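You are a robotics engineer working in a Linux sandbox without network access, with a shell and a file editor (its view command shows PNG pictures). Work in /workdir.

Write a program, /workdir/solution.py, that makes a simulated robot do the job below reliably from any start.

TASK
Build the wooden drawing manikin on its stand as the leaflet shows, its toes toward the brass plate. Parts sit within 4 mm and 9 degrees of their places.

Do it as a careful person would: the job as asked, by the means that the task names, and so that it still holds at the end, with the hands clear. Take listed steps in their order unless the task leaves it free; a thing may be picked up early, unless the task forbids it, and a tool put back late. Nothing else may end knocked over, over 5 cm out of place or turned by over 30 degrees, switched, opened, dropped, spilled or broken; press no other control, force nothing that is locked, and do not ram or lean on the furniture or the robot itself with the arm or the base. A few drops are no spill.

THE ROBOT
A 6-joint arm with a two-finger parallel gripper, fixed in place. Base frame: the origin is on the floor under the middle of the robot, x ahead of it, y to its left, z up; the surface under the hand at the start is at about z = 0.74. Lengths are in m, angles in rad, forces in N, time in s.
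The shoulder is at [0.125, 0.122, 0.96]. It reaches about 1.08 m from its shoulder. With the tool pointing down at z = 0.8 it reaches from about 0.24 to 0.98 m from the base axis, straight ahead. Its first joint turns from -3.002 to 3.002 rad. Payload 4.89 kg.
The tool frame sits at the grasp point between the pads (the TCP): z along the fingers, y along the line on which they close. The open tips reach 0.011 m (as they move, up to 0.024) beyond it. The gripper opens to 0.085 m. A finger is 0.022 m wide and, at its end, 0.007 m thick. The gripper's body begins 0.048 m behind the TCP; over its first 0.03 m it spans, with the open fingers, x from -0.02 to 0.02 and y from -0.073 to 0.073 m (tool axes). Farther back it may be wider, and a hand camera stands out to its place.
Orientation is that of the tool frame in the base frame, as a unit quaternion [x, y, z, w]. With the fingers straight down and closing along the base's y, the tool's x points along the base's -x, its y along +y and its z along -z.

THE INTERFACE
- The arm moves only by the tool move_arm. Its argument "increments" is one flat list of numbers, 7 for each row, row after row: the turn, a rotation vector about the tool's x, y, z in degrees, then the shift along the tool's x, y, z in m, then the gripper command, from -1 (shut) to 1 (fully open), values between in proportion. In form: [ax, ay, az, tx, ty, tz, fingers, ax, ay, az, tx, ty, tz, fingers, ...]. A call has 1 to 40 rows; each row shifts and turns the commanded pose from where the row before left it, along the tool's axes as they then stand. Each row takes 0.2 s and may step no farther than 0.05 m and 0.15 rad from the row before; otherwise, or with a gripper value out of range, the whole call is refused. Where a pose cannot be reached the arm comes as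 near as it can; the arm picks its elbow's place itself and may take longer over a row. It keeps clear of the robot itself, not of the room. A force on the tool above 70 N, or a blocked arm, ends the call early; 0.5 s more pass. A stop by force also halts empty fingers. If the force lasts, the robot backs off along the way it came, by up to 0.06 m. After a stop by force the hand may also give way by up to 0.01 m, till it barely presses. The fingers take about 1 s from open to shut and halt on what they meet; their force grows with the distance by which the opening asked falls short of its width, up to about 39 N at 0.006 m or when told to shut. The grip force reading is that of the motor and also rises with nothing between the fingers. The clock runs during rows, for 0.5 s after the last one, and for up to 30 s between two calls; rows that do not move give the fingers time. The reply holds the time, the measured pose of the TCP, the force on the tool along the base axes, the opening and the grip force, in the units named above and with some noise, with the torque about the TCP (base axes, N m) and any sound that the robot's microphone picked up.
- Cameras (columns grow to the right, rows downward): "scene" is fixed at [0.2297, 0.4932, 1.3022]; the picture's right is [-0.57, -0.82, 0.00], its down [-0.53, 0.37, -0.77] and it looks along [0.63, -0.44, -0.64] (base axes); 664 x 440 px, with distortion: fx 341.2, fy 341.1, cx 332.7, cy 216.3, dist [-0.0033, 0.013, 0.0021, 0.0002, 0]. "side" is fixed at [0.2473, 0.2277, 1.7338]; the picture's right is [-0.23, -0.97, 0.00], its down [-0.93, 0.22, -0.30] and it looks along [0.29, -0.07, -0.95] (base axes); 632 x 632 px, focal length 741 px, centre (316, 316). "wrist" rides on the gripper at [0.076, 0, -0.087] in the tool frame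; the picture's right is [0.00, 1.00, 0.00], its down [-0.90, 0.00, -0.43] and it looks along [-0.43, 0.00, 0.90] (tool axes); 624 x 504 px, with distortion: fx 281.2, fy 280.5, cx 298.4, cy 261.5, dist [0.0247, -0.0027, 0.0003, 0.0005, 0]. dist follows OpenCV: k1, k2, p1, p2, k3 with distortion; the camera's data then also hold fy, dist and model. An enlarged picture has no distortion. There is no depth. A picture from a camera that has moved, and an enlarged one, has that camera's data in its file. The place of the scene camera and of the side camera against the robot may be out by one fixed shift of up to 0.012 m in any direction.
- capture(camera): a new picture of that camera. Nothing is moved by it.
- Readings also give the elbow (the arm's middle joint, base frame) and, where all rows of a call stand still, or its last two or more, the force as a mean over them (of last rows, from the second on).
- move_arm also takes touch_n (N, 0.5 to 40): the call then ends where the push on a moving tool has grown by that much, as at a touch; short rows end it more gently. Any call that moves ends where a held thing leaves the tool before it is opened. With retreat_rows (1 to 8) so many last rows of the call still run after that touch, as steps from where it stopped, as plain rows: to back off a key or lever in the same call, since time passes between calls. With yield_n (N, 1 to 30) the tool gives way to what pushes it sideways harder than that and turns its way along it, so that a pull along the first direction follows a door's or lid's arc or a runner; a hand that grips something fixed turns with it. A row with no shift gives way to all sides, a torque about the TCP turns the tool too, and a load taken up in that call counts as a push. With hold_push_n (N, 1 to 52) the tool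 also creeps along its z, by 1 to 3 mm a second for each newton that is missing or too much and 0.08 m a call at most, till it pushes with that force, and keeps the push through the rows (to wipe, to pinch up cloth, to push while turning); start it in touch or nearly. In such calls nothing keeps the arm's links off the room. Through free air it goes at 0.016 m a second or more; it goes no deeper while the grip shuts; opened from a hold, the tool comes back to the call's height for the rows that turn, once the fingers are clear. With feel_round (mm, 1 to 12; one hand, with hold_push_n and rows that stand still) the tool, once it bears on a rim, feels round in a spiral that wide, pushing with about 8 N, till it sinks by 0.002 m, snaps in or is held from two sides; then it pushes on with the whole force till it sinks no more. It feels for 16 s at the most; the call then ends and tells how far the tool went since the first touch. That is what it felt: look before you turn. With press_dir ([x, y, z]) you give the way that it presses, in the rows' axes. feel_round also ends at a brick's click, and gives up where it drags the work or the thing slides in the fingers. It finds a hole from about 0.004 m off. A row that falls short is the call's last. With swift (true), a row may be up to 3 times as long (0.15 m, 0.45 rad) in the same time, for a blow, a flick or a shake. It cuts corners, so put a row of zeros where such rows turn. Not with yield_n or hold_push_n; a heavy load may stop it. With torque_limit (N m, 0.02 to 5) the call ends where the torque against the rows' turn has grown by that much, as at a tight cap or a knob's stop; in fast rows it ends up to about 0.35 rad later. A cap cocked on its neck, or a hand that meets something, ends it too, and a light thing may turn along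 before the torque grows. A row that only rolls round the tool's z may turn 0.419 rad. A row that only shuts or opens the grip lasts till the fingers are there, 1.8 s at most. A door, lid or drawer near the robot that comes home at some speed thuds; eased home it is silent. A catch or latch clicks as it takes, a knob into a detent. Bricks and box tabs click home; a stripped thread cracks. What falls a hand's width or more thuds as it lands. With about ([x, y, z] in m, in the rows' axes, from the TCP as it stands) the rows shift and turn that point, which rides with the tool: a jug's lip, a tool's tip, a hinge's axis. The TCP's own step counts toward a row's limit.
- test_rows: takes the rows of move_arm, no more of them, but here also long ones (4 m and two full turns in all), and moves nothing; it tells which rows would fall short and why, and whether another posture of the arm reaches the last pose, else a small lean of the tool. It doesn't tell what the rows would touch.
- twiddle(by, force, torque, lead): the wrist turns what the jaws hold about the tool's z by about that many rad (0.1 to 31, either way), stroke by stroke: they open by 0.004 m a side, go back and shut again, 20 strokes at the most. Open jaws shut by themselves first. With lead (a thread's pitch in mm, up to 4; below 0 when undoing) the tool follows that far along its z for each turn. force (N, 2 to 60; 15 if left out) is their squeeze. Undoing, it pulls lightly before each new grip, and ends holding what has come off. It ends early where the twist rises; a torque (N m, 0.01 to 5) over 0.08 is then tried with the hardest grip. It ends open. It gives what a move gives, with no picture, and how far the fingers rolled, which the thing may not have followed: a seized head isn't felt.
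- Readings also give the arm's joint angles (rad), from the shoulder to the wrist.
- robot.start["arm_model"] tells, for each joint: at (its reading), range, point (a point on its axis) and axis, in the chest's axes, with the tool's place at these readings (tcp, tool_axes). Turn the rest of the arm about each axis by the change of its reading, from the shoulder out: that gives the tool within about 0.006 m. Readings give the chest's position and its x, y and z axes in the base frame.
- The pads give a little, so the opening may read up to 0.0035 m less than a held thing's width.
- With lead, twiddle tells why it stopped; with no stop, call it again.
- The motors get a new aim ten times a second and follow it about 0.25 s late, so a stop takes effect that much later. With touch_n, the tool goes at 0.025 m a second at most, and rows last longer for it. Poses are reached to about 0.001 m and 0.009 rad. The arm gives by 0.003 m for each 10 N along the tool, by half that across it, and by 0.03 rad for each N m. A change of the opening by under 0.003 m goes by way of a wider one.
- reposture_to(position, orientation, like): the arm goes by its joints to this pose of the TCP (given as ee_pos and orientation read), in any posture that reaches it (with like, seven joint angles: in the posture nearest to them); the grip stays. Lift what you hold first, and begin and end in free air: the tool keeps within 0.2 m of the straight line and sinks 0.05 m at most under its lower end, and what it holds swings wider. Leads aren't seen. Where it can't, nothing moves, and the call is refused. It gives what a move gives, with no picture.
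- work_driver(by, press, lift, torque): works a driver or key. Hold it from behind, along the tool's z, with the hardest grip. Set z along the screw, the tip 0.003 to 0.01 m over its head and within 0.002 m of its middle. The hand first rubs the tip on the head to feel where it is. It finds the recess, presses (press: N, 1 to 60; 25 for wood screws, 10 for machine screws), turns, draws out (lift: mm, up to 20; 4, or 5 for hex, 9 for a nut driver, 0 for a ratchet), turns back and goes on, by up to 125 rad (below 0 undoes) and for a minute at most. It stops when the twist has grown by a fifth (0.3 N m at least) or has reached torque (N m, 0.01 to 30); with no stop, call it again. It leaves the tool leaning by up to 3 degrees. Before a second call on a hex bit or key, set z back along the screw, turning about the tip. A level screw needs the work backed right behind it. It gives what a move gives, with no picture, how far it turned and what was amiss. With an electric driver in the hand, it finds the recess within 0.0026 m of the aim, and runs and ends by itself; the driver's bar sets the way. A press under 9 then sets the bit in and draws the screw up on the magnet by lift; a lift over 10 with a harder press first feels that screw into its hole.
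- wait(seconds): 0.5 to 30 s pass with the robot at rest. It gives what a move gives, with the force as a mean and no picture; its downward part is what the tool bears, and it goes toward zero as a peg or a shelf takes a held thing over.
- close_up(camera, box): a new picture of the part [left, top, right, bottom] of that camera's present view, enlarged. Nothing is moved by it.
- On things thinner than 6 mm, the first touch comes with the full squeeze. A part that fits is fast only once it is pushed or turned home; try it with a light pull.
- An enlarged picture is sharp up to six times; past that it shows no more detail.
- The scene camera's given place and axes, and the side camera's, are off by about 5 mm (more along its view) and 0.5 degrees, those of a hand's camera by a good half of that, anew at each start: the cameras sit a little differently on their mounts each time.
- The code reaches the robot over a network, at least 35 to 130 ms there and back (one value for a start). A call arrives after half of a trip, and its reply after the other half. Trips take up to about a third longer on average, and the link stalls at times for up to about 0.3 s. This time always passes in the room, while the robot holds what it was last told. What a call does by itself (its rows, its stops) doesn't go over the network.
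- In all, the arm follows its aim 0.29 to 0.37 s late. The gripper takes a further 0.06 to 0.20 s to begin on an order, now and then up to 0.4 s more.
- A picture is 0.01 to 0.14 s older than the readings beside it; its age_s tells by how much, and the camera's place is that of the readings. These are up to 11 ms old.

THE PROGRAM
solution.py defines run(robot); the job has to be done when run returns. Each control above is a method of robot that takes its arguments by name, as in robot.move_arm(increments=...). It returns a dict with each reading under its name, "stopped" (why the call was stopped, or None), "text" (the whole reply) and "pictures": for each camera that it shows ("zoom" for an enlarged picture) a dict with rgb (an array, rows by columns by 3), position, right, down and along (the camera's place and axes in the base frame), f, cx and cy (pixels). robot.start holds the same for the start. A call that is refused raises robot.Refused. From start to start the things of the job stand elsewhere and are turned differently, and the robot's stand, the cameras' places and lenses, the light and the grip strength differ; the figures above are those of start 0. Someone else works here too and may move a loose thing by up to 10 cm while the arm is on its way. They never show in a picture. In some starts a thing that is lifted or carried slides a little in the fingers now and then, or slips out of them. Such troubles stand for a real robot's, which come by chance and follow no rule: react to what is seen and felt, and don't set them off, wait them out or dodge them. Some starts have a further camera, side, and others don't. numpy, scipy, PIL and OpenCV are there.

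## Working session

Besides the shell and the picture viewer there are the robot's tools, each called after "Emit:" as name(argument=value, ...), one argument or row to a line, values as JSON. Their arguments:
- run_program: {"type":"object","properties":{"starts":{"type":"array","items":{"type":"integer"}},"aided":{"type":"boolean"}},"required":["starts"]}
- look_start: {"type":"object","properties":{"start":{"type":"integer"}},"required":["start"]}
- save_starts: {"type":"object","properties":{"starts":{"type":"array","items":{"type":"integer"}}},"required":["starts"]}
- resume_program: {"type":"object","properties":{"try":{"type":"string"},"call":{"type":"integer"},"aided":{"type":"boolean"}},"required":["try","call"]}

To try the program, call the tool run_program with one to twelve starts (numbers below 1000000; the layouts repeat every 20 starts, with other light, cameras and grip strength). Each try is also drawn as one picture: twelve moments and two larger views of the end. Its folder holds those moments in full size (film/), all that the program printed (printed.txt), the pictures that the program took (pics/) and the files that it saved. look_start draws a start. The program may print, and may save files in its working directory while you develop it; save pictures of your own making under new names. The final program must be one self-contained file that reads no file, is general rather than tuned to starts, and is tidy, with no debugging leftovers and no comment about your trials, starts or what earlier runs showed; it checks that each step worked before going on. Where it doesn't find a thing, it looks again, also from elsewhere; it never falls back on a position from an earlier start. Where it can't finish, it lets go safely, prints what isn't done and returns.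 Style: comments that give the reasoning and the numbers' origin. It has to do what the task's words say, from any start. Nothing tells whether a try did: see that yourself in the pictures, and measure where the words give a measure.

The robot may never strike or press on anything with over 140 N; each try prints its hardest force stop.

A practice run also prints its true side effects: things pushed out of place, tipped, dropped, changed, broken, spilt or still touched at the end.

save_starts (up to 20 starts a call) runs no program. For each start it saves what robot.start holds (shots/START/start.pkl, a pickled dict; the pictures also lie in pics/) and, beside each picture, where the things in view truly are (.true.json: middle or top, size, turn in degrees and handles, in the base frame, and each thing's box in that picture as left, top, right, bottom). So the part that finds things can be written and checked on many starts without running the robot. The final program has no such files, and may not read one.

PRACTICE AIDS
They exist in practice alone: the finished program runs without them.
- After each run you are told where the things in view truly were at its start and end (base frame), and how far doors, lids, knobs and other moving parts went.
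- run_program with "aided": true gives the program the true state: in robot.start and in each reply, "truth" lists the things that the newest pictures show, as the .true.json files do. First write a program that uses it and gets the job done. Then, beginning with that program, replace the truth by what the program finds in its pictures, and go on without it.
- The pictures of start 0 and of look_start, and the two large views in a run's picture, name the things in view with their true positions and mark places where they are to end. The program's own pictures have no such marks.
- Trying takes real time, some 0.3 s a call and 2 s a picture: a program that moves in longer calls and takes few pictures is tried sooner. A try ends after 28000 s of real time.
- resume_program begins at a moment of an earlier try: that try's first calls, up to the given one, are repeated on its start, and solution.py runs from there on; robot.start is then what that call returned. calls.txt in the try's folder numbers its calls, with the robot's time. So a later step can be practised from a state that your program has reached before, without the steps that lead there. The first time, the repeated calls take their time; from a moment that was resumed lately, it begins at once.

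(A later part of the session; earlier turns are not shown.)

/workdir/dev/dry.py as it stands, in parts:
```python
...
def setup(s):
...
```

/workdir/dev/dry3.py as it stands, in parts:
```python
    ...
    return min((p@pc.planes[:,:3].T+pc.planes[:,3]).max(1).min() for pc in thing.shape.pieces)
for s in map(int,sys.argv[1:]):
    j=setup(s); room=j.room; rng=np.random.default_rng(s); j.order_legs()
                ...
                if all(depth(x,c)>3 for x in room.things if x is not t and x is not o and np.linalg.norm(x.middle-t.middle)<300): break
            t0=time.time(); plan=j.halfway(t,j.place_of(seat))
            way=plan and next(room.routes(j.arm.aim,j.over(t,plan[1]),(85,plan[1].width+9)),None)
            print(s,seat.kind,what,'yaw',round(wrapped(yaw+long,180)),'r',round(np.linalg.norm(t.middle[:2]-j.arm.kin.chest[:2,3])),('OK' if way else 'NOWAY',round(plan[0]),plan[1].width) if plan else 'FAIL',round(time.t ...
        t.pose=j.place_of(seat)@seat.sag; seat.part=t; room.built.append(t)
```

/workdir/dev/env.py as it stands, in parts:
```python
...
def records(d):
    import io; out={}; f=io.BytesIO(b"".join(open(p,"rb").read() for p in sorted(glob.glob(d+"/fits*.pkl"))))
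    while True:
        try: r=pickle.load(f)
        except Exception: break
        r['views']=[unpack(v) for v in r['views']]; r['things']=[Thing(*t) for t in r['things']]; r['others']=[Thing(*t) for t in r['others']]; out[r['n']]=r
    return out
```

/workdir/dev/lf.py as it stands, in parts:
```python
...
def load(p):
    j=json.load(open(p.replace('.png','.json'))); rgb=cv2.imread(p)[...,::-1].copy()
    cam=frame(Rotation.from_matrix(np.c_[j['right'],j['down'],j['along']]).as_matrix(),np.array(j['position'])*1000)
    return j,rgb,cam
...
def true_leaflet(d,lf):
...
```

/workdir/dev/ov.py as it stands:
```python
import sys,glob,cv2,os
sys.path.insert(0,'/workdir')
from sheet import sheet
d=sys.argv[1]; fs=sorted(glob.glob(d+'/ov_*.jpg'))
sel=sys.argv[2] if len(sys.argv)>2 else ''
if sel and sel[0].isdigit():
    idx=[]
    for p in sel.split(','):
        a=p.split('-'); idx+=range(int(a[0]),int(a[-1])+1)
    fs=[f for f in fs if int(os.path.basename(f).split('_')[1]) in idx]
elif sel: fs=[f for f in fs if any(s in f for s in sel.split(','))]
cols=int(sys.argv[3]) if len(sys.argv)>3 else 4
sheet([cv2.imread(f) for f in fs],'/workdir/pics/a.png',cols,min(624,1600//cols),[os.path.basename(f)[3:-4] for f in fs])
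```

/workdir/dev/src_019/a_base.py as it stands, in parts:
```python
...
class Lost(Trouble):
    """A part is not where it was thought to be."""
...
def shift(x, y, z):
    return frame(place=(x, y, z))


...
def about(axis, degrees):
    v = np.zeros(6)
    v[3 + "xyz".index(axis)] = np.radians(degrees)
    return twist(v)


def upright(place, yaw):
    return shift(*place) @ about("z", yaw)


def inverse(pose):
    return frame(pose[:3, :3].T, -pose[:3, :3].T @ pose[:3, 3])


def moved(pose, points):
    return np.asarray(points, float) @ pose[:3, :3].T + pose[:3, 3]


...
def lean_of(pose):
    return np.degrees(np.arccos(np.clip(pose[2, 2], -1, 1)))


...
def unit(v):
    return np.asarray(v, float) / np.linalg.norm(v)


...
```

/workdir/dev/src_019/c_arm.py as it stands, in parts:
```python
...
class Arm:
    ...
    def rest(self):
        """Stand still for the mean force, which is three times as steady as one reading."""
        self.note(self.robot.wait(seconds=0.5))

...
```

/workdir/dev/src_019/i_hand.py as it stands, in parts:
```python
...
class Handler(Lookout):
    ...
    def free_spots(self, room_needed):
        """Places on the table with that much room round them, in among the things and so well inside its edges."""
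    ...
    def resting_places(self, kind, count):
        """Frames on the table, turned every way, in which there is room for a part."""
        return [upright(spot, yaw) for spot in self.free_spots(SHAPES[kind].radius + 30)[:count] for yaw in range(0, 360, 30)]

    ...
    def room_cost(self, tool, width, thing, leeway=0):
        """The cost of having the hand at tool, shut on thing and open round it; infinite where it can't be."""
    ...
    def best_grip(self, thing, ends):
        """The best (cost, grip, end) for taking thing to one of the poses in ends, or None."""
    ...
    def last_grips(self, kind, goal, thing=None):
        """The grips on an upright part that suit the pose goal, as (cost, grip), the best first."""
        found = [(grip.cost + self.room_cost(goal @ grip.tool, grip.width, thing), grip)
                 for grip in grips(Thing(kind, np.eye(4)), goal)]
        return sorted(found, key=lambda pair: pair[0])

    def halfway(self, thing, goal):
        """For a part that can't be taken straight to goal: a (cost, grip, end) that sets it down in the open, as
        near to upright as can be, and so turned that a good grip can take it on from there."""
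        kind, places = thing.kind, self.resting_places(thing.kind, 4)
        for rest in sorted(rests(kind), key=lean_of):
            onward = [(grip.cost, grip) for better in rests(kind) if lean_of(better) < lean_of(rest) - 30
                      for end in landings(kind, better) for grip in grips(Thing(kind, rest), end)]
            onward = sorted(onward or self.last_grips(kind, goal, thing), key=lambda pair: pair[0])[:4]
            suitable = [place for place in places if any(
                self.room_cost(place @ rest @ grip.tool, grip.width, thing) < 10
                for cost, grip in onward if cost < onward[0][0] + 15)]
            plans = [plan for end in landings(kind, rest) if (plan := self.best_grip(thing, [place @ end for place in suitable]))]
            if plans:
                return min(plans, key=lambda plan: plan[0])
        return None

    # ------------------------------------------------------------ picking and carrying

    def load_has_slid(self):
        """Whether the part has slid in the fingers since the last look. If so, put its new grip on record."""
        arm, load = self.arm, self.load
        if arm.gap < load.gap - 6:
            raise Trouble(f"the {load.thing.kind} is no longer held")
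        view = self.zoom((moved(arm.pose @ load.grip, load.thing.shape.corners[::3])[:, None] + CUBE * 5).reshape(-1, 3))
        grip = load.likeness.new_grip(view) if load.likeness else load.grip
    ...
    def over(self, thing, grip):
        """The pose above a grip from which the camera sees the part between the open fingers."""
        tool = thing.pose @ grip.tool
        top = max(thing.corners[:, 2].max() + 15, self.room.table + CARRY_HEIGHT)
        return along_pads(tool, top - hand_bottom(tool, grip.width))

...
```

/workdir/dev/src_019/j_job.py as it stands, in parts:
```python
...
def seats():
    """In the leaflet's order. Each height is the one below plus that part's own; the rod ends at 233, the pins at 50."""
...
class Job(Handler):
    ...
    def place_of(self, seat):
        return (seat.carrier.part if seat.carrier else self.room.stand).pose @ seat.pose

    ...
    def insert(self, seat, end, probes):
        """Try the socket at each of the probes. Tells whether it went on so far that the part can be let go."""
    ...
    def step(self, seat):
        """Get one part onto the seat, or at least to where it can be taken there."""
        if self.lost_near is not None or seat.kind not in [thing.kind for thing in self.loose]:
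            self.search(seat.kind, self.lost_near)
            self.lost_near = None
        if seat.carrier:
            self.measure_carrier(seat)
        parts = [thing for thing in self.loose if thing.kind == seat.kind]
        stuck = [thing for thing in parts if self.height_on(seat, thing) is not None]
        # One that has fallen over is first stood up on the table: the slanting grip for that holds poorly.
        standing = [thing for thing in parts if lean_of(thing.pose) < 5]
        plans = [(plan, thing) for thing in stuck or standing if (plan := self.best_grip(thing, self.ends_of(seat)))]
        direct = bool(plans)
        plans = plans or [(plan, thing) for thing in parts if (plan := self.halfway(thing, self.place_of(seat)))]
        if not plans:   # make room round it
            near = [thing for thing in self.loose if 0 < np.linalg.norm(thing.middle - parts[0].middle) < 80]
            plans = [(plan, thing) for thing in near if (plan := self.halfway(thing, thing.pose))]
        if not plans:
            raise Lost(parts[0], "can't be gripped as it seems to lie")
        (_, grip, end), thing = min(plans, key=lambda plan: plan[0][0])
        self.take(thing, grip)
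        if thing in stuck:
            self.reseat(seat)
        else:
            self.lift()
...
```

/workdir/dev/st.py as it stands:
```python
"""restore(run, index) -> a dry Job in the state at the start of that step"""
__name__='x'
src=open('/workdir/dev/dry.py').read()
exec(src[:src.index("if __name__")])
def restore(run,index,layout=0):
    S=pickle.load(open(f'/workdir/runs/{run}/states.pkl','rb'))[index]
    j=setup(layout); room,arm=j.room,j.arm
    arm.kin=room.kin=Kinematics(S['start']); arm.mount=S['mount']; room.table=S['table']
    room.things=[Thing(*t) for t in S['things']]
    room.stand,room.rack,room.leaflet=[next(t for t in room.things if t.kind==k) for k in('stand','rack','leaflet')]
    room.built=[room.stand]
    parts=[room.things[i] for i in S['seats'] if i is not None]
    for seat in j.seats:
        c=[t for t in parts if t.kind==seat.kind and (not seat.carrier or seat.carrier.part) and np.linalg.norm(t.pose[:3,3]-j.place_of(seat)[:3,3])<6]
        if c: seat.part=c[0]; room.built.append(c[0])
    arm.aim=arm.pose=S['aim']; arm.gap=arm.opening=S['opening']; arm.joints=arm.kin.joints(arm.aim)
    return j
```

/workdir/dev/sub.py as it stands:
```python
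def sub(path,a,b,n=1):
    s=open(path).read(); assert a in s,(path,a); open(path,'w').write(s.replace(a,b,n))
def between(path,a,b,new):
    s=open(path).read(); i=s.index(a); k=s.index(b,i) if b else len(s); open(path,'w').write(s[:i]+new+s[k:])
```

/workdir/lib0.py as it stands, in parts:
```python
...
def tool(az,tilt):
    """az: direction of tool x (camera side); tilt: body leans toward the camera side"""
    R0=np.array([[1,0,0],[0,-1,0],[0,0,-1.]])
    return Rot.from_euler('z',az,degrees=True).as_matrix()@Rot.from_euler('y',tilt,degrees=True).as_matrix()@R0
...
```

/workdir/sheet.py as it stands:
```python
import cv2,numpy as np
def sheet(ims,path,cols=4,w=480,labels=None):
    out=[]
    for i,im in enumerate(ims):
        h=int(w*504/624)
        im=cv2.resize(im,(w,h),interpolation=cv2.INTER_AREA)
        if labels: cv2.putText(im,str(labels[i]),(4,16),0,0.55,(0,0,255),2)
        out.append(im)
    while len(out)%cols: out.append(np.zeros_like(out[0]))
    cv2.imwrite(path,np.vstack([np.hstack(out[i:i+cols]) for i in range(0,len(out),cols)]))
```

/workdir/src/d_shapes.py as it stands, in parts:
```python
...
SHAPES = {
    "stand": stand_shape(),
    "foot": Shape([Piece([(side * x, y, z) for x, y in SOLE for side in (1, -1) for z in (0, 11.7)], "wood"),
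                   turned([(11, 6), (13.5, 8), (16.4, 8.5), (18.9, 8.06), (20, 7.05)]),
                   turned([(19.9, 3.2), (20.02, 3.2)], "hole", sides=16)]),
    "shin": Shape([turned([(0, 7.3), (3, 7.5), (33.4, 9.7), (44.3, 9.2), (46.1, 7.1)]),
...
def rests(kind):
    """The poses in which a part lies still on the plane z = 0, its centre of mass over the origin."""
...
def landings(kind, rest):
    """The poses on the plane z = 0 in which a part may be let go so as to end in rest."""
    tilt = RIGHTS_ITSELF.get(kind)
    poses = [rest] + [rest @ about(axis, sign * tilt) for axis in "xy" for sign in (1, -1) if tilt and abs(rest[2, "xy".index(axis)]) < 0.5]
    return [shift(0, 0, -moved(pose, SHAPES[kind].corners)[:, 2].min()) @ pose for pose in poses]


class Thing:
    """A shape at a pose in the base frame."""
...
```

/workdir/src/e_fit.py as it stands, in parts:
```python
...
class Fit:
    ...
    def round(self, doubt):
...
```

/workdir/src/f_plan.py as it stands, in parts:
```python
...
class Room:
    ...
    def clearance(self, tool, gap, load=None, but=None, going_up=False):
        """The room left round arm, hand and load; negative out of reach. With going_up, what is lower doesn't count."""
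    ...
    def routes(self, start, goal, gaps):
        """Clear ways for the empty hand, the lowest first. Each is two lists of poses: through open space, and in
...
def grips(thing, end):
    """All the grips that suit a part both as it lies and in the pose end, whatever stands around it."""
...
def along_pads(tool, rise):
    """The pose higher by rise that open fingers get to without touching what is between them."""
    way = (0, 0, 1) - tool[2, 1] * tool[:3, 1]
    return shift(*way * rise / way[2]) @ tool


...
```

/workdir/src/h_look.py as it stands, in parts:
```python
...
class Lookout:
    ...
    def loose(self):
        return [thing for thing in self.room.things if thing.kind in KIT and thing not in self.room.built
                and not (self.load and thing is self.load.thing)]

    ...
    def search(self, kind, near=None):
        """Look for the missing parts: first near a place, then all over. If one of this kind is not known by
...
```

```bash
cd /workdir; python3 - <<'E'
s=open('dev/dry3.py').read()
s=s.replace("            t0=time.time(); plan=","            if ONLY and not any(f'{s} {seat.kind} {what}'==o for o in ONLY): t.pose=j.place_of(seat)@seat.sag; seat.part=t; room.built.append(t); continue\n            t0=time.time(); plan=")
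s=s.replace("flush=True)\n","""flush=True)
            if not plan:
                G=list(grips(t,upright((500,0,740),0)@rest)); out=[]
                for g in G:
                    T=t.pose@g.tool; c=[room.clearance(along_pads(T,r),g.width+w,but=t,going_up=True) for r,w in((0,9),(0,0),(30,9),(70,9))]; out.append((min(c),*c,g.cost,g.width,lean_of(T@about('x',180)),*moved(inverse(g.tool),t.shape.mass_centre)[::2]))
                print(np.round(sorted(out,reverse=True)[:2],1))
""")
s=s.replace("for s in map(int","import os; ONLY=[o for o in os.environ.get('ONLY','').split(',') if o]\nfor s in map(int")
open('dev/dry3.py','w').write(s)
E
export ONLY="0 thigh side,0 waist ball side,0 forearm front,5 upper arm side,9 upper arm stand,16 foot side,16 forearm rack,16 forearm stand,3 foot stand,3 forearm rack,7 thigh side,7 forearm rack"; (timeout 560 python3 dev/dry3.py 0 5 9 > /tmp/d1.txt 2>&1 &  timeout 560 python3 dev/dry3.py 16 3 7 > /tmp/d2.txt 2>&1; wait); cat /tmp/d1.txt /tmp/d2.txt | grep -v OK
```

```text
0 thigh side yaw 0 r 715 FAIL 5
[[ 0.   0.   0.   8.9  9.9 83.7 70.  30.2 -3.  13.4]
 [ 0.   0.   0.   8.9  9.9 83.7 70.  30.2  3.  13.4]]
0 waist ball side yaw -3 r 738 FAIL 10
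[[ 0.3 15.8 16.4 12.   0.3 49.9 18.  40.  -3.  21.4]
 [ 0.3  8.7  8.7  9.3  0.3 39.4 18.  30.  -3.  20.4]]
0 forearm front yaw 5 r 631 FAIL 9
[[  0.    0.    0.   15.6  30.  125.5  14.9  29.2   0.7  28.8]
 [  0.    0.    0.   15.6  30.  125.5  14.9  29.2  -0.7  28.8]]
5 upper arm side yaw -3 r 830 FAIL 5
[[  0.1   0.1   0.1   1.7  18.3 121.1  71.3  49.6  -8.7  11.2]
 [  0.    0.    0.    1.7  18.2 107.8  71.3  39.6   8.8  11.3]]
9 upper arm stand yaw 28 r 263 FAIL 4
[[ 0.   0.   0.   0.   0.  86.8 15.  42.  12.  20.5]
 [ 0.   0.   0.   0.   0.  86.8 15.  42.  12.  13.5]]
16 foot side yaw -1 r 791 FAIL 12
[[ 0.   7.  10.8  0.   9.  50.4 46.7 50.1 -5.6 19.2]
 [ 0.   6.5 10.6  0.   8.7 43.3 46.7 45.1  5.5 19.1]]
16 forearm rack yaw 2 r 778 FAIL 9
[[ 3.4  3.4  3.4 14.7 30.  91.4 65.   0.  -8.  14.3]
 [ 3.4  3.4  3.4 14.7 30.  91.4 65.   0.   8.  14.3]]
16 forearm stand yaw 0 r 606 FAIL 11
[[  0.1   3.5   0.1  30.   30.  108.8  65.   45.   -7.7  15.4]
 [  0.1   3.5   0.1  20.   30.  108.8  65.   45.    7.7  15.4]]
3 foot stand yaw -1 r 590 FAIL 10
[[ 1.8  2.4  1.8  5.3  5.2 54.2 46.7 10.6  7.3 19.5]
 [ 1.3  2.5  1.3  2.5  2.6 40.8 46.7 10.6  4.8 18.5]]
3 forearm rack yaw 2 r 445 FAIL 8
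[[ 5.   5.   5.  30.  30.  91.4 65.   0.   8.  14.3]
 [ 5.   5.   5.  30.  30.  91.4 65.   0.  -8.  14.3]]
7 thigh side yaw -1 r 978 FAIL 3
[[  0.    0.    0.    0.    0.  105.   24.7  22.   -6.2  20.5]
 [  0.    0.    0.    0.    0.  105.   24.7  22.    6.2  20.5]]
7 forearm rack yaw 0 r 672 FAIL 8
[[  0.    0.    0.   30.   30.  152.2  14.9  51.3 -17.6  15.9]
 [  0.    0.    0.   30.   30.  152.2  14.9  51.3 -17.6  15.9]]
```

```bash
cd /workdir; cat > /tmp/t.py <<'E'
exec(open('/workdir/dev/st.py').read())
for s in (16,3,7,0,5,9):
    j=setup(s); room=j.room
    for seat in j.seats[:-1]:
        t=next(t for t in j.loose if t.kind==seat.kind); t.pose=j.place_of(seat)@seat.sag; seat.part=t; room.built.append(t)
    t=j.loose[0]; kind='forearm'; rest=rests(kind)[1]
    t.pose=room.rack.pose@upright((0,-70,0),90)@rest
    sp=j.free_spots(SHAPES[kind].radius+30); print(s,len(sp),[round(np.linalg.norm((p-room.stand.pose[:3,3])[:2])) for p in sp])
    onward=sorted([(g.cost,g) for end in landings(kind,rests(kind)[0]) for g in grips(Thing(kind,rest),end)],key=lambda p:p[0])[:4]
    print([round(c) for c,g in onward])
    places=j.resting_places(kind,4)
    print(np.array([min(j.room_cost(p@rest@g.tool,g.width,t) for c,g in onward if c<onward[0][0]+15) for p in places]).reshape(-1,12).round())
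E
python3 /tmp/t.py
```

```text
16 14 [144, 143, 147, 151, 189, 190, 218, 235, 242, 287, 286, 331, 382, 423]
[89, 101, 104]
[[inf 20. inf inf inf inf inf inf inf inf inf  0.]
 [ 0. inf inf  0. inf inf inf inf inf  0.  0.  0.]
 [inf inf  1.  6. inf inf inf inf inf  0.  0.  0.]
 [ 0.  0.  0.  0. inf inf inf  7.  0.  0.  0.  0.]]
3 13 [132, 151, 160, 160, 180, 193, 191, 200, 216, 243, 258, 304, 354]
[89, 101, 104]
[[inf  0. inf  0.  0.  0.  7. 14. inf inf inf inf]
 [ 0.  3.  0.  3. inf inf inf inf  0.  0.  0.  0.]
 [ 0. inf  5. 33. inf inf inf inf  8.  0.  0.  0.]
 [ 0. inf inf inf  9. inf inf inf inf inf  1.  0.]]
7 12 [132, 150, 166, 166, 175, 180, 198, 211, 226, 255, 313, 370]
[89, 101, 104]
[[ 0.  0. inf inf inf inf inf 55. inf inf inf  0.]
 [ 0.  0.  0.  0. inf inf inf inf  0.  0.  0.  0.]
 [ 0. inf inf inf inf inf inf inf inf  5.  0.  0.]
 [inf 40. inf inf  1. 24. inf inf inf inf inf inf]]
0 9 [131, 133, 137, 168, 181, 211, 221, 273, 325]
[89, 101, 104]
[[ 0.  1. inf inf inf  0. inf inf inf inf inf  0.]
 [ 0.  0. inf inf inf  1. inf inf inf 48.  0.  0.]
 [inf 10. inf inf  0.  1. inf inf inf inf inf inf]
 [ 0.  0. 48. inf  3. inf inf inf  9.  6.  0.  0.]]
5 11 [140, 143, 154, 173, 188, 198, 200, 223, 257, 314, 371]
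[89, 101, 104]
[[inf inf inf inf inf inf inf inf inf  2.  0.  0.]
 [33. inf 16. inf inf inf inf inf 15.  0.  0.  0.]
 [inf inf inf inf inf inf inf inf inf inf inf  0.]
 [ 1. inf  0.  6. inf inf inf  1.  0.  0.  0.  0.]]
9 17 [138, 140, 134, 162, 166, 178, 209, 207, 226, 230, 250, 271, 279, 320, 325, 376, 390]
[89, 101, 104]
[[ 0.  0.  0.  0.  0.  0. inf inf inf inf inf inf]
 [inf inf  0.  1.  0.  0.  0. inf inf inf inf inf]
 [ 0.  0.  0.  0. inf inf inf inf inf inf inf 16.]
 [ 0.  0.  0. 19.  0. inf inf inf inf inf 23.  0.]]
```

```bash
cd /workdir; sed -e 's/out.append((min(c),/out.append((min(c),j.room_cost(T,g.width,t),*(j.room.kin.joints(T) if j.room.kin.joints(T) is not None else np.zeros(6))[[2,5]],/' dev/dry3.py > /tmp/dry3b.py; ONLY="16 forearm rack,3 forearm rack" python3 /tmp/dry3b.py 16 3; sed -n '/def halfway/,/return None/p' src/i_hand.py | head -3
```

```text
16 forearm rack yaw 2 r 778 FAIL 8
[[ 3.4 43.3  1.2 -2.9  3.4  3.4 14.7 30.  91.4 65.   0.  -8.  14.3]
 [ 3.4 38.2  1.2  0.3  3.4  3.4 14.7 30.  91.4 65.   0.   8.  14.3]]
3 forearm rack yaw 2 r 590 ('OK', 132, 65) 8
3 forearm rack yaw 2 r 445 FAIL 9
[[ 5.  24.3  2.3  2.1  5.   5.  30.  30.  91.4 65.   0.   8.  14.3]
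 [ 5.  24.3  2.3 -1.1  5.   5.  30.  30.  91.4 65.   0.  -8.  14.3]]
    def halfway(self, thing, goal):
        """For a part that can't be taken straight to goal: a (cost, grip, end) that sets it down in the open, as
        near to upright as can be, and so turned that a good grip can take it on from there."""
```

```bash
cd /workdir; cat > /tmp/dbg3.py <<'E'
src=open('/workdir/dev/dry3.py').read()
src=src.replace("            if not plan:\n","""            if not plan:
                bg=j.best_grip
                def spy(thing,ends):
                    G=list(grips(thing,ends[0])) if ends else []
                    print(len(ends),len(G),[(round(g.cost),j.room_cost(thing.pose@g.tool,g.width,thing),min(j.room_cost(e@g.tool,g.width,thing) for e in ends)) for g in G if j.room_cost(thing.pose@g.tool,g.width,thing)<1e9]); return bg(thing,ends)
                j.best_grip=spy; j.halfway(t,j.place_of(seat)); j.best_grip=bg
                print([ (lean_of(r),r[2]) for r in rests('forearm')],t.pose[2])
""")
exec(src)
E
ONLY="16 forearm rack" python3 /tmp/dbg3.py 16
```

```text
16 forearm rack yaw 2 r 778 FAIL 8
7 3 []
21 124 [(91, np.float64(43.278757397167176), inf), (91, np.float64(38.2023904755267), inf)]
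[(np.float64(0.0), array([0., 0., 1., 0.])), (np.float64(94.49999999999999), array([ 0.  ,  1.  , -0.08,  8.5 ]))] [  0.     1.    -0.08 748.5 ]
[[ 3.4  3.4  3.4 14.7 30.  91.4 65.   0.  -8.  14.3]
 [ 3.4  3.4  3.4 14.7 30.  91.4 65.   0.   8.  14.3]]
```

```bash
cd /workdir; sed -i 's/; return bg(thing,ends)/; [print(np.round(e[:3,3]),room.kin.joints(e@g.tool) is not None,round(room.clearance(e@g.tool,74,but=thing,going_up=True),1),round(room.clearance(along_pads(e@g.tool,70),74,but=thing,going_up=True),1),hand_bottom(e@g.tool,74),hand_bottom(e@g.tool,65)) for g in G if j.room_cost(thing.pose@g.tool,g.width,thing)<1e9 for e in ends[::4]]; return bg(thing,ends)/' /tmp/dbg3.py; ONLY="16 forearm rack" python3 /tmp/dbg3.py 16
```

```text
16 forearm rack yaw 2 r 778 FAIL 8
7 3 []
21 124 [(91, np.float64(43.278757397167176), inf), (91, np.float64(38.2023904755267), inf)]
[ 556. -288.  748.] True -29.1 25.4 745.6103256192697 742.9477566090993
[ 569. -292.  748.] True -30.6 24.9 745.6103256192697 742.9477566090993
[ 661. -290.  748.] True -32.9 9.0 745.6103256192697 742.9477566090993
[ 503. -282.  748.] True -2.4 30.0 745.6103256192697 742.9477566090993
[ 517. -331.  748.] True -17.7 20.3 745.6103256192697 742.9477566090993
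[ 517. -285.  748.] True -3.8 23.9 745.6103256192697 742.9477566090993
[ 556. -288.  748.] True -29.1 25.4 745.6103256192697 742.9477566090993
[ 569. -292.  748.] True -30.6 24.9 745.6103256192697 742.9477566090993
[ 661. -290.  748.] True -32.9 9.0 745.6103256192697 742.9477566090993
[ 503. -282.  748.] True -2.4 30.0 745.6103256192697 742.9477566090993
[ 517. -331.  748.] True -17.7 20.3 745.6103256192697 742.9477566090993
[ 517. -285.  748.] True -3.8 23.9 745.6103256192697 742.9477566090993
[(np.float64(0.0), array([0., 0., 1., 0.])), (np.float64(94.49999999999999), array([ 0.  ,  1.  , -0.08,  8.5 ]))] [  0.     1.    -0.08 748.5 ]
[[ 3.4  3.4  3.4 14.7 30.  91.4 65.   0.  -8.  14.3]
 [ 3.4  3.4  3.4 14.7 30.  91.4 65.   0.   8.  14.3]]
```

```bash
cd /workdir; cat > /tmp/e.py <<'E'
import sys; sys.path.insert(0,'/workdir/dev')
from sub import *
between('src/i_hand.py','        kind, places = thing.kind, self.resting','    # ------------------------------------------------------------ picking','''        kind = thing.kind
        # Near the stand if it can be, but there the manikin may be in the arm's way.
        for count, rest in itertools.product((4, 14), sorted(rests(kind), key=lean_of)):
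            onward = [(grip.cost, grip) for better in rests(kind) if lean_of(better) < lean_of(rest) - 30
                      for end in landings(kind, better) for grip in grips(Thing(kind, rest), end)]
            onward = sorted(onward or self.last_grips(kind, goal, thing), key=lambda pair: pair[0])[:4]
            suitable = [place for place in self.resting_places(kind, count) if any(
                self.room_cost(place @ rest @ grip.tool, grip.width, thing) < 10
                for cost, grip in onward if cost < onward[0][0] + 15)]
            plans = [self.best_grip(thing, [place @ end for place in suitable]) for end in landings(kind, rest)]
            if any(plans):
                return min(filter(None, plans), key=lambda plan: plan[0])
        return None

    def allow_brushing(self, thing):
        """The leaflet is light and gives way to a finger. So if a part lies against it, keep 5 mm less off it."""
        leaflet = self.room.leaflet
        way = min(moved(leaflet.pose, leaflet.shape.cloud) - thing.middle, key=np.linalg.norm)
        if np.linalg.norm(way) < 30:
            leaflet.pose = shift(*unit((leaflet.middle - thing.middle) * (1, 1, 0)) * 5) @ leaflet.pose

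''')
sub('src/j_job.py','''        if not plans:
            raise Lost(parts[0], "can't''','''        if not plans:
            self.allow_brushing(parts[0])
            raise Lost(parts[0], "can't''')
E
python3 /tmp/e.py; ls dev; cat > /tmp/t.py <<'E'
exec(open('/workdir/dev/st.py').read())
S=pickle.load(open('/workdir/runs/019_start105/states.pkl','rb'))
j=restore('019_start105',len(S)-2,5); room=j.room
exec(open('/workdir/dev/lf.py').read().split('\n',1)[1])
room.leaflet.pose=true_leaflet('runs/019_start105',room.leaflet)
r=[r for r in records('runs/019_start105').values() if r['who']=='lean' and r['things'] and r['things'][0].kind=='thigh'][0]
t=r['things'][0]; room.things.append(t)
seat=next(s for s in j.seats if not s.part)
for i in range(4):
    t0=time.time(); plan=j.halfway(t,j.place_of(seat)); print(plan and (plan[0],plan[1].width,lean_of(t.pose@plan[1].tool@about('x',180)),next(room.routes(j.arm.aim,j.over(t,plan[1]),(85,plan[1].width+9)),None) is not None),time.time()-t0)
    j.allow_brushing(t)
E
python3 /tmp/t.py
```

```text
collect.py
data.py
dbg.py
dry.py
dry2.py
dry3.py
ed1.py
ed2.py
ed3.py
ed4.py
ed5.py
env.py
exp1.py
exp2.py
exp3.py
exp4.py
i_job_old.py
kt.py
lf.py
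lg.sh
old_job.py
ov.py
parts0.py
parts1.py
plan20.py
shape.py
slide0.py
src_013
src_018
src_019
st.py
stand.py
stand2.py
stand2_cam.pkl
stand2_tool.pkl
stand_cam.pkl
stand_tool.pkl
sub.py
t10.py
t11.py
t2.py
t20.py
t21.py
t22.py
t23.py
t24.py
t3.py
t4.py
t5.py
t6.py
t7.py
t8.py
t9.py
t_cast.py
t_fit.py
t_plan.py
truthy.py
None 8.492363214492798
(np.float64(104.07780295650251), 70, np.float64(29.182140475091447), False) 4.777408123016357
(np.float64(84.69464594931925), 70, np.float64(29.182140475091447), True) 4.70306658744812
(np.float64(78.88005025386269), 70, np.float64(29.182140475091476), True) 5.49930739402771
```

```bash
cd /workdir; cat > /tmp/e.py <<'E'
import sys; sys.path.insert(0,'/workdir/dev')
from sub import *
sub('src/j_job.py','''            self.allow_brushing(parts[0])
''','')
sub('src/j_job.py','''        stuck = [thing for thing in parts if''','''        if self.misses:
            self.allow_brushing(parts[0])
        stuck = [thing for thing in parts if''')
E
python3 /tmp/e.py; grep -H "SLID" runs/01[6-9]*/log.txt | sed 's/runs.//; s/.log.txt:[^f]*/ /; s/  */ /g; s/\[ /[/g' | cut -c1-170; echo; grep -H " held " runs/01[6-9]*/log.txt | sed 's/runs.//; s/.log.txt:[^f]*/ /; s/  */ /g; s/\[ /[/g' | python3 -c "
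import sys,re,numpy as np
n=0
for l in sys.stdin:
    m=re.search(r'T \[(.*?)\](?: yaw (\S+))?',l)
    if not m: continue
    n+=1; e=np.array(m.group(1).split(),float)
    if np.linalg.norm(e)>2 or m.group(2) and abs(float(m.group(2)))>4: print(l.strip())
print(n)"
```

```text
018_start12 fit26 SLID foot gap 46.6 T [-0.3 -0.4 -3.2] by [0.04 -0.01 -3.4 ] turn [-0. -1.5 0. ] T [-0.4 -0.4 0.2]
018_start12 fit68 SLID thigh gap 23.1 T [-0.1 -0.1 2.1] by [-0.19 0.15 2.61] turn [-0. -0.5 -0. ] T [0.1 -0.3 -0.5]
018_start16 fit85 SLID head gap 27.4 T [-0.5 -0.4 0.4] by [0.01 -0.29 -0.81] turn [0. -0.5 -0. ] T [-0.5 -0.1 1.2]
018_start17 fit24 SLID foot gap 46.9 T [0.9 0. -1.3] by [-0.3 -0.25 -0.62] turn [-0. -0.5 -0. ] T [1.2 0.3 -0.6]
018_start17 fit77 SLID chest gap 33.5 T [0.1 -0.3 -7.9] yaw -0.3 by [-0.02 0.02 -7.6 ] turn [0. 0. 0.] T [0.1 -0.4 -0.3] yaw -0.3
019_start100 fit30 SLID foot gap 15.1 T [1. -1. -0.3] by [0.05 -0.25 -2. ] turn [0. 0. 0.] T [1. -0.8 1.7]
019_start100 fit50 SLID foot gap 46.9 T [0.4 -0.2 -1. ] by [-0.14 0.23 -1. ] turn [0. 2. 0.] T [0.6 -0.5 -0. ]
019_start100 fit206 SLID upper arm gap 14.7 T [0.1 -1.6 -1.1] yaw 0.3 by [-0.66 -1.03 -0.93] turn [15. 0.99 -0.13] T [0.8 -0.5 -0.2] yaw 0.1
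019_start100 fit232 SLID forearm gap 14.8 T [-0.1 0.4 1.9] yaw -25.7 by [0.04 -0.03 4.2 ] turn [0. -2. 0.] T [-0.2 0.4 -2.3] yaw -25.7
019_start100 fit236 SLID forearm gap 14.8 T [-0.5 1.2 -1.3] yaw -21.8 by [0.34 -0.28 4.4 ] turn [0. -2. 0.] T [-0.9 1.5 -5.7] yaw -21.8
019_start114 fit105 SLID shin gap 18.0 T [-0.3 -0.3 -0.9] by [0.04 -0.5 -0.4 ] turn [0. 0. 0.] T [-0.3 0.2 -0.5]
019_start114 fit121 SLID shin gap 17.7 T [0.5 -0.4 -0.4] by [0. -0. -0.4] turn [0. 0. 0.] T [0.5 -0.4 0. ]
019_start114 fit201 SLID head gap 27.2 T [-0.7 0.4 0.2] by [0.02 -0.06 -0.56] turn [-0. -1.5 -0. ] T [-0.7 0.5 0.7]
019_start114 fit224 SLID upper arm gap 14.8 T [-0.4 -0.4 1.7] yaw -0.0 by [-0.26 -0.15 1.12] turn [-0. -4.5 0. ] T [-0.2 -0.3 0.5] yaw -0.0
019_start116 fit109 SLID thigh gap 23.4 T [0.7 -0.3 0.3] by [5.48 3.46 0.17] turn [0. -13.5 -0. ] T [-4.8 -3.7 0.1]
019_start119 fit72 SLID shin gap 19.0 T [0.1 -0.2 2.2] by [-0.06 -0.07 2.21] turn [0. -2. 0.] T [0.2 -0.1 -0.1]
019_start119 fit161 SLID upper arm gap 14.4 T [0.6 -0.8 0.2] yaw 0.1 by [0.83 -0.7 -0.13] turn [-13.5 0. 0. ] T [-0.2 -0.1 0.3] yaw 0.1
019_start119 fit179 SLID upper arm gap 14.4 T [1.4 0.4 2. ] yaw -0.1 by [-0.17 -1.6 3.33] turn [-11.25 0.5 0.05] T [1.5 2. -1.3] yaw 0.0
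019_start119 fit238 SLID forearm gap 14.5 T [1.2 0.3 0.7] yaw 29.7 by [0.46 0.67 -19.02] turn [-0. -1.5 -0. ] T [0.7 -0.4 19.7] yaw 29.7

019_start100 fit32 held foot gap 15.1 T [1. -1.1 1.9]
019_start100 fit34 held foot gap 15.1 T [1.1 -1. 2.1]
019_start100 fit37 held foot gap 15.1 T [1. -0.3 2.4]
019_start100 fit39 held foot gap 15.1 T [1.2 -0.7 2. ]
019_start100 fit41 held foot gap 15.1 T [3.1 -2.8 1. ]
019_start100 fit234 held forearm gap 14.8 T [-0.1 0.8 -1.8] yaw -24.8
019_start105 fit34 held foot gap 44.4 T [1. 1.8 1.4]
019_start105 fit36 held foot gap 44.4 T [1.3 2.1 1.5]
019_start119 fit181 held upper arm gap 14.4 T [1.6 1.2 -2. ] yaw -0.3
019_start119 fit183 held upper arm gap 14.4 T [1.7 1.1 -1.2] yaw -0.4
019_start119 fit185 held upper arm gap 14.4 T [1.7 0.9 -2.2] yaw -0.4
019_start119 fit236 held forearm gap 14.5 T [2.1 0.3 0.5] yaw 29.7
468
```

```bash
cd /workdir; sed -n '/fit23 /,/fit54 /p' runs/019_start100/log.txt | grep -v stand_has_moved | sed 's/  */ /g; s/\[ /[/g' | cut -c1-150 | head -90
```

```text
[334 #168] fit23 held foot gap 16.4 T [0.4 -1.3 -0.3]
[341 #171] fit25 held foot gap 16.4 T [0. -1.4 0.1]
[343 #172] MEASURE STAND
[418 #196] fit27 measure_stand stand [-0.14 0.25 -0. 0. 0. 2.2 ] match 0.88 worst 0.76 3068 T [0.4 -0.4 -0.5] [0. 0. 0. 0. 0. 0.]
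[418 #196] stand [515.57 205.44 856.45] -78.8 table 739.95
[424 #199] fit28 held foot gap 15.4 T [1.4 0.2 0.2]
[437 #202] fit30 SLID foot gap 15.1 T [1. -1. -0.3] by [0.05 -0.25 -2. ] turn [0. 0. 0.] T [1. -0.8 1.7]
[445 #206] fit32 held foot gap 15.1 T [1. -1.1 1.9]
[453 #209] fit34 held foot gap 15.1 T [1.1 -1. 2.1]
[455 #210] MEASURE STAND
[526 #235] fit36 measure_stand stand [-0.31 0.12 0. 0. 0. 2.33] match 0.87 worst 0.75 3074 T [0.3 0.1 -0.5] [0. 0. 0. 0. 0. 0.]
[526 #235] stand [508.74 240.87 856.45] -57.7 table 739.95
[533 #238] fit37 held foot gap 15.1 T [1. -0.3 2.4]
[544 #241] fit39 held foot gap 15.1 T [1.2 -0.7 2. ]
[552 #244] fit41 held foot gap 15.1 T [3.1 -2.8 1. ]
[554 #245] MEASURE STAND
[627 #268] ! <genexpr> follow fl gap 0.0 F [0.1, -0.7, 0.2] z 1.0457 STOP stopped in row 15: the held thing left the tool; the commanded pose is now t
[627 #268] TROUBLE in measure_stand : the arm did not arrive (stopped in row 15: the held thing left the tool; the commanded pose is now the measured 
[627 #268] UNLOAD gap 0.0 [509. 268. 1046.]
[627 #269] TROUBLE in unload : the foot slipped out of the fingers
[627 #269] FORGET foot [504. 252. 1019.]
[627 #269] ===== inspect
[627 #269] MEASURE STAND
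[656 #292] fit43 measure_stand stand [-0.11 -0.52 0. 0. 0. -0.28] match 0.87 worst 0.79 2780 T [-0.6 -0.2 -0.5] [0. 0. 0. 0. 0. 0.]
[656 #292] stand [472.62 262.15 856.45] -39.3 table 739.95
[656 #292] inspected
[656 #292] ===== foot
[656 #292] scan [504. 252.] 0 missing 1
[662 #295] fingers scan _ gap 85.0 F [-0.3, 0.2, -0.1] z 1.1289 
[671 #301] fit44 identify foot [-0.7 1.23 0.4 7.41 -10.6 -2.98] match 0.66 worst 0.55 153 T [-0.5 -1.4 0.5] of [0.35 0.35 0.66 0.47]
[682 #304] fit45 leaning_part foot [-0.69 0.08 -1.09 -6.12 0.89 -1.48] match 0.88 worst 0.85 240 T [0.3 0. 0.8] of [0.8 0.86 0.87 0.87 0.87 0.87 0.87 
[682 #304] LEANING 3 -> ('foot', array([569., 295., 749.]), 89, 'T', array([0.3, 0. , 0.8])) flat was ('foot', 102)
[682 #304] identify [568. 296.] 0.81 -> foot [568.7 295. 749.2] -124 lean 89
[692 #304] take foot [449. 26. 750.] lean 89 cost 29 w 46.7 pitch 50 com [-5. -2. 19.]
[708 #307] fingers reach take gap 56.4 F [0.0, -0.4, 0.4] z 0.8447 
[709 #308] fit47 take foot [-0.32 -0.13 -0.2 1. 0.87 0.33] match 0.96 226 T [-0.3 0. 0.3]
[716 #311] fingers take _ gap 46.9 F [0.7, -0.2, 0.4] z 0.7672 
[721 #313] SET DOWN [442. 131. 745.] 27 1
[734 #316] fit48 held foot gap 46.9 T [0.2 0.5 0.4]
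[744 #319] fit50 SLID foot gap 46.9 T [0.4 -0.2 -1. ] by [-0.14 0.23 -1. ] turn [0. 2. 0.] T [0.6 -0.5 -0. ]
[754 #323] fit52 held foot gap 46.9 T [-0. -0.7 -0.4]
[764 #326] fit54 held foot gap 46.9 T [-0.3 -0.2 0.1]
```

```bash
cd /workdir; sed -n '/fit22[7] /,/fit25[0] /p' runs/019_start100/log.txt | grep -v -E "stand_has_moved|follow_play" | sed 's/  */ /g; s/\[ /[/g' | cut -c1-150 | head -70; python3 dev/ov.py runs/019_start100 28,30,32,41,230,232,234,236 4
```

```text
[2568 #1111] fingers reach take gap 23.0 F [0.0, 0.4, -0.4] z 0.8575 
[2572 #1114] fit229 take forearm [0.34 0.31 -0. 0. 0. 0.04] match 1.00 120 T [0.2 -0.4 -0.5] yaw -0.2
[2577 #1117] fingers take _ gap 14.8 F [-0.6, 0.5, 0.5] z 0.7806 
[2590 #1122] fit230 held forearm gap 14.8 T [1.2 1. 0.7] yaw 0.3
[2599 #1125] fit232 SLID forearm gap 14.8 T [-0.1 0.4 1.9] yaw -25.7 by [0.04 -0.03 4.2 ] turn [0. -2. 0.] T [-0.2 0.4 -2.3] yaw -25.7
[2600 #1126] TROUBLE in step : the forearm has slid too far in the fingers
[2600 #1126] UNLOAD gap 14.8 [400. 329. 1043.]
[2603 #1127] SET DOWN [529. 135. 744.] 2 72
[2638 #1130] fit234 held forearm gap 14.8 T [-0.1 0.8 -1.8] yaw -24.8
[2649 #1133] fit236 SLID forearm gap 14.8 T [-0.5 1.2 -1.3] yaw -21.8 by [0.34 -0.28 4.4 ] turn [0. -2. 0.] T [-0.9 1.5 -5.7] yaw -21.8
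[2651 #1134] TROUBLE in set_down : the forearm has slid too far in the fingers
[2654 #1135] ! <genexpr> follow fl gap 13.8 F [0.9, -0.6, 0.1] z 0.7665 TOUCH 
[2655 #1136] fingers let_go put_aside gap 23.5 F [-0.9, -0.7, -0.5] z 0.7665 
[2657 #1137] FORGET forearm [537. 82. 779.]
[2657 #1137] ===== forearm
[2657 #1137] scan [537. 82.] 0 missing 1
[2663 #1140] fingers scan _ gap 85.2 F [0.2, 0.2, 0.3] z 1.1294 
[2670 #1146] fit238 identify forearm [-0.05 0.09 0.01 0. 0. -9.84] match 0.94 worst 0.88 103 T [-0.2 0.4 -0.5] yaw -0.2
[2670 #1146] identify [536. 82.] 0.92 -> forearm [536.2 82.6 772.5] 120 lean 0
[2675 #1150] arms chest [-0.4 -0.2] 0.1 upper arm [41.2 -0.3] 0.1 upper arm [-41.9 -0.3] -0.1
[2678 #1150] take forearm [536. 83. 772.] lean 0 cost 0 w 14.9 pitch 0 com [-0. 0. 1.]
[2688 #1154] fingers reach take gap 23.6 F [-0.3, -1.1, 1.0] z 1.0892 
[2692 #1157] fit243 take forearm [0.27 -0.33 -0. 0. 0. -1.49] match 0.97 166 T [-0.4 0.8 -0.5] yaw 1.3
[2697 #1160] fingers take _ gap 14.4 F [-0.1, 0.4, 0.2] z 0.7664 
[2716 #1165] fit244 held forearm gap 14.4 T [-0.2 0.8 -0.3] yaw 1.5
[2722 #1168] fit246 held forearm gap 14.4 T [-0.1 0.6 0.3] yaw 1.7
[2726 #1170] feel [0.24 0.17 12.86] F [-0.2 -0.19 -0.2 ] 
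[2734 #1171] feel [0.3 -0.16 -1.57] F [-0.54 0.29 0.58] TOUCH 
[2736 #1172] fit248 held forearm gap 14.4 T [-0.7 0.3 0.5] yaw 1.7
[2736 #1172] insert -> True calls 3 [-0.2 0.16 -1.59]
[2742 #1173] fingers let_go place gap 23.0 F [0.3, 0.3, -0.9] z 1.0145 
[2744 #1175] fit249 check_seat forearm [0.38 0.39 1.28 0.14 0.3 0.07] match 1.00 30 T [1. -0.7 -1.3] yaw 1.5
[2744 #1175] home forearm [0.4 0.4 1.3 0.1 0.3 0.1]
[2744 #1175] ===== inspect
[2744 #1175] MEASURE STAND
[2767 #1194] fit250 measure_stand stand [0.1 -2.94 0. 0. 0. -3.56] match 0.82 worst 0.69 2407 T [-0.4 -0.3 -0.5] [0. 0. 0. 0. 0. 0.]
```

View /workdir/pics/a.png

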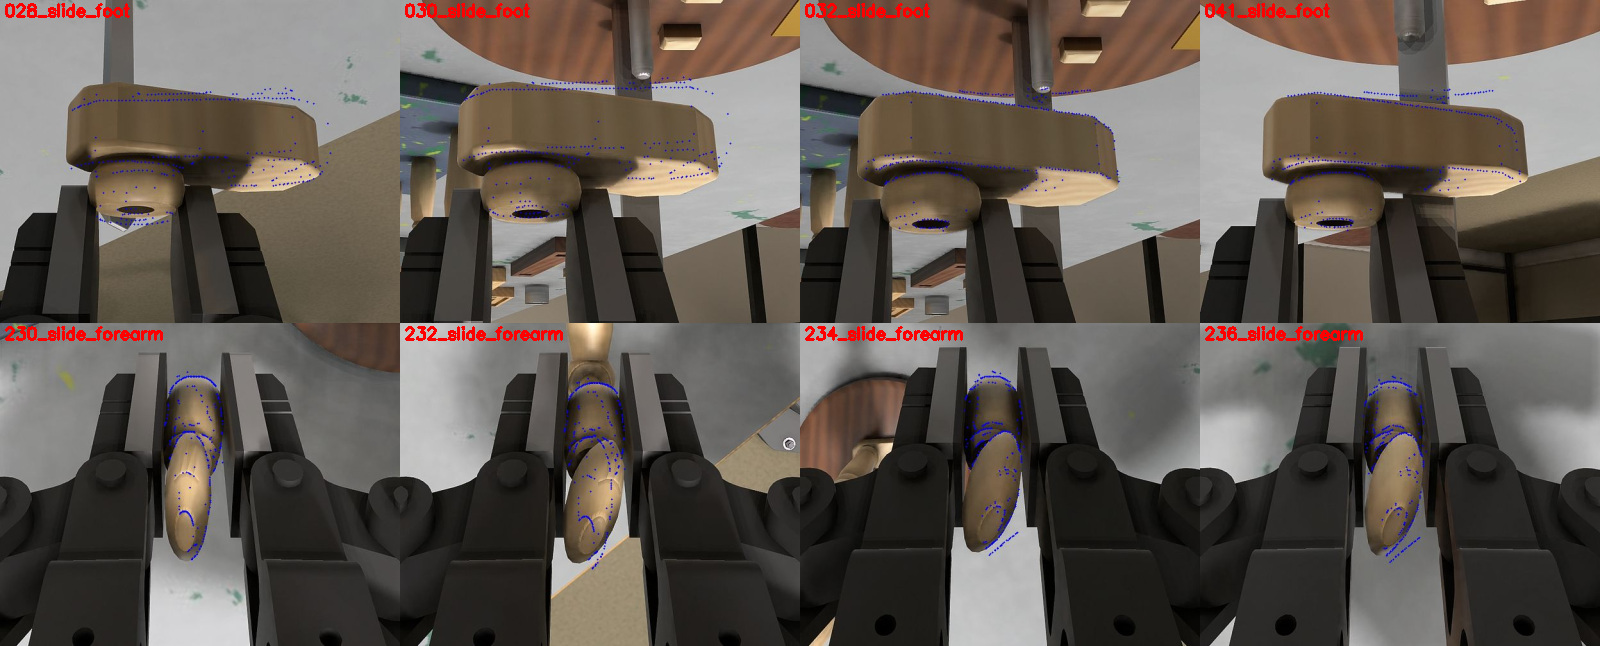

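```bash
cd /workdir; sed -n '/===== foot/,/fit43 /p' runs/019_start100/log.txt | sed 's/  */ /g; s/\[ /[/g' | cut -c1-160 | head -75 | grep -v "held foot"; ls runs/019_start100/film | tr '\n' ' '; cat runs/019_start100/printed.txt | head
```

```text
[172 #107] ===== foot
[179 #107] take foot [431. 43. 750.] lean 0 cost 17 w 46.7 pitch 30 com [6. 2. 19.]
[191 #110] fingers reach take gap 56.4 F [-0.9, 0.8, 1.5] z 0.8444 
[192 #111] fit17 take foot [0.52 -0.08 -0.03 0. 0. -0.39] match 0.85 295 T [-0.2 -0.4 0.1]
[198 #114] fingers take _ gap 47.2 F [0.2, -0.4, 0.3] z 0.7657 
[234 #118] ! travel reach place gap 0.0 F [-0.3, 0.4, 0.7] z 0.8517 {'heard': 'thud'}
[235 #119] FORCED DROP foot [450. 56. 825.] in stand [112. -56. 85.] gap 0.0
[235 #119] TROUBLE in step : forced drop
[235 #119] UNLOAD gap 0.0 [492. 51. 852.]
[236 #120] TROUBLE in unload : the foot slipped out of the fingers
[236 #120] FORGET foot [490. 54. 836.]
[236 #120] ===== inspect
[236 #120] MEASURE STAND
[269 #143] fit18 measure_stand stand [0.05 -0.73 0. 0. 0. -1.19] match 0.85 worst 0.77 2746 T [0.1 0.3 -0.5] [0. 0. 0. 0. 0. 0.]
[269 #143] stand [496.86 169.74 856.45] -88.2 table 739.95
[269 #143] inspected
[269 #143] ===== foot
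[269 #143] scan [490. 54.] 0 missing 1
[276 #146] fingers scan _ gap 84.7 F [0.6, -0.3, 0.7] z 1.1279 
[283 #152] fit19 identify foot [0.08 -0.12 0. -1. -0.86 -2.16] match 0.95 worst 0.94 155 T [-0.6 -0.1 0.1]
[283 #152] identify [445. 28.] 0.94 -> foot [448.6 26.1 749.9] 112 lean 89
[287 #152] take foot [324. 53. 750.] lean 0 cost 82 w 17 pitch 45 com [14. 9. 28.]
[294 #155] fit20 stand_has_moved stand [0. 0. 0. 0. 0. 0.] match 0.00 0
[295 #156] fingers reach take gap 25.9 F [0.3, -0.4, 0.6] z 1.0201 
[297 #158] fit21 stand_has_moved stand [0. 0. 0. 0. 0. 0.] match 0.00 0
[298 #159] fit22 take foot [-0.02 -1.48 -0.02 0. 0. 0.45] match 0.83 305 T [0.4 0.5 0.1]
[303 #162] fingers take _ gap 16.4 F [0.3, 0.5, -0.7] z 0.7768 
[336 #169] fit24 stand_has_moved stand [0.86 3.1 -0. 0. 0. 1.17] match 0.65 203
[343 #172] fit26 stand_has_moved stand [-0.89 2.3 0. 0. 0. 0.11] match 0.06 290
[343 #172] MEASURE STAND
[418 #196] fit27 measure_stand stand [-0.14 0.25 -0. 0. 0. 2.2 ] match 0.88 worst 0.76 3068 T [0.4 -0.4 -0.5] [0. 0. 0. 0. 0. 0.]
[418 #196] stand [515.57 205.44 856.45] -78.8 table 739.95
[426 #200] fit29 stand_has_moved stand [-0.56 -0.27 -0. 0. 0. 0.35] match 0.86 148
[437 #202] fit30 SLID foot gap 15.1 T [1. -1. -0.3] by [0.05 -0.25 -2. ] turn [0. 0. 0.] T [1. -0.8 1.7]
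[440 #203] fit31 stand_has_moved stand [-1.93 3.3 -0.01 0. 0. 1.29] match 0.77 155
[448 #207] fit33 stand_has_moved stand [-1.64 3.23 -0.02 0. 0. 0.95] match 0.74 149
[455 #210] fit35 stand_has_moved stand [0.07 -0.31 0. 0. 0. -0.25] match 0.18 310
[455 #210] MEASURE STAND
[526 #235] fit36 measure_stand stand [-0.31 0.12 0. 0. 0. 2.33] match 0.87 worst 0.75 3074 T [0.3 0.1 -0.5] [0. 0. 0. 0. 0. 0.]
[526 #235] stand [508.74 240.87 856.45] -57.7 table 739.95
[535 #239] fit38 stand_has_moved stand [-1.2 0.87 -0.01 0. 0. 1.15] match 0.79 153
[546 #242] fit40 stand_has_moved stand [-2.93 2.56 -0.02 0. 0. 1.43] match 0.76 180
[554 #245] fit42 stand_has_moved stand [2.38 0.43 0. 0. 0. -0.25] match 0.05 301
[554 #245] MEASURE STAND
[627 #268] ! <genexpr> follow fl gap 0.0 F [0.1, -0.7, 0.2] z 1.0457 STOP stopped in row 15: the held thing left the tool; the commanded pose is now the measure
[627 #268] TROUBLE in measure_stand : the arm did not arrive (stopped in row 15: the held thing left the tool; the commanded pose is now the measured one)
[627 #268] UNLOAD gap 0.0 [509. 268. 1046.]
[627 #269] TROUBLE in unload : the foot slipped out of the fingers
[627 #269] FORGET foot [504. 252. 1019.]
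[627 #269] ===== inspect
[627 #269] MEASURE STAND
[656 #292] fit43 measure_stand stand [-0.11 -0.52 0. 0. 0. -0.28] match 0.87 worst 0.79 2780 T [-0.6 -0.2 -0.5] [0. 0. 0. 0. 0. 0.]
[656 #292] ===== foot
[656 #292] scan [504. 252.] 0 missing 1
[662 #295] fingers scan _ gap 85.0 F [-0.3, 0.2, -0.1] z 1.1289 
[671 #301] fit44 identify foot [-0.7 1.23 0.4 7.41 -10.6 -2.98] match 0.66 worst 0.55 153 T [-0.5 -1.4 0.5] of [0.35 0.35 0.66 0.47]
[682 #304] fit45 leaning_part foot [-0.69 0.08 -1.09 -6.12 0.89 -1.48] match 0.88 worst 0.85 240 T [0.3 0. 0.8] of [0.8 0.86 0.87 0.87 0.87 0.87 0.87 0.88]
[682 #304] LEANING 3 -> ('foot', array([569., 295., 749.]), 89, 'T', array([0.3, 0. , 0.8])) flat was ('foot', 102)
[682 #304] identify [568. 296.] 0.81 -> foot [568.7 295. 749.2] -124 lean 89
[692 #304] take foot [449. 26. 750.] lean 89 cost 29 w 46.7 pitch 50 com [-5. -2. 19.]
[708 #307] fingers reach take gap 56.4 F [0.0, -0.4, 0.4] z 0.8447 
[709 #308] fit47 take foot [-0.32 -0.13 -0.2 1. 0.87 0.33] match 0.96 226 T [-0.3 0. 0.3]
[716 #311] fingers take _ gap 46.9 F [0.7, -0.2, 0.4] z 0.7672 
[721 #313] SET DOWN [442. 131. 745.] 27 1
[737 #317] fit49 stand_has_moved stand [-0.02 0.05 -0. 0. 0. -0.17] match 0.75 125
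[744 #319] fit50 SLID foot gap 46.9 T [0.4 -0.2 -1. ] by [-0.14 0.23 -1. ] turn [0. 2. 0.] T [0.6 -0.5 -0. ]
00_0s.png 01_45s.png 02_99s.png 03_187s.png 04_315s.png 05_510s.png 06_706s.png 07_929s.png 08_1147s.png 09_1414s.png 10_1744s.png 11_2011s.png Trying again: forced drop.
Trying again: the foot slipped out of the fingers.
Trying again: the arm did not arrive (stopped in row 15: the held thing left the tool; the commanded pose is now the measured one).
Trying again: the foot slipped out of the fingers.
Trying again: forced drop.
Trying again: the shin slipped out of the fingers.
Trying again: forced drop.
Trying again: the shin slipped out of the fingers.
Trying again: forced drop.
Trying again: the thigh slipped out of the fingers.
```

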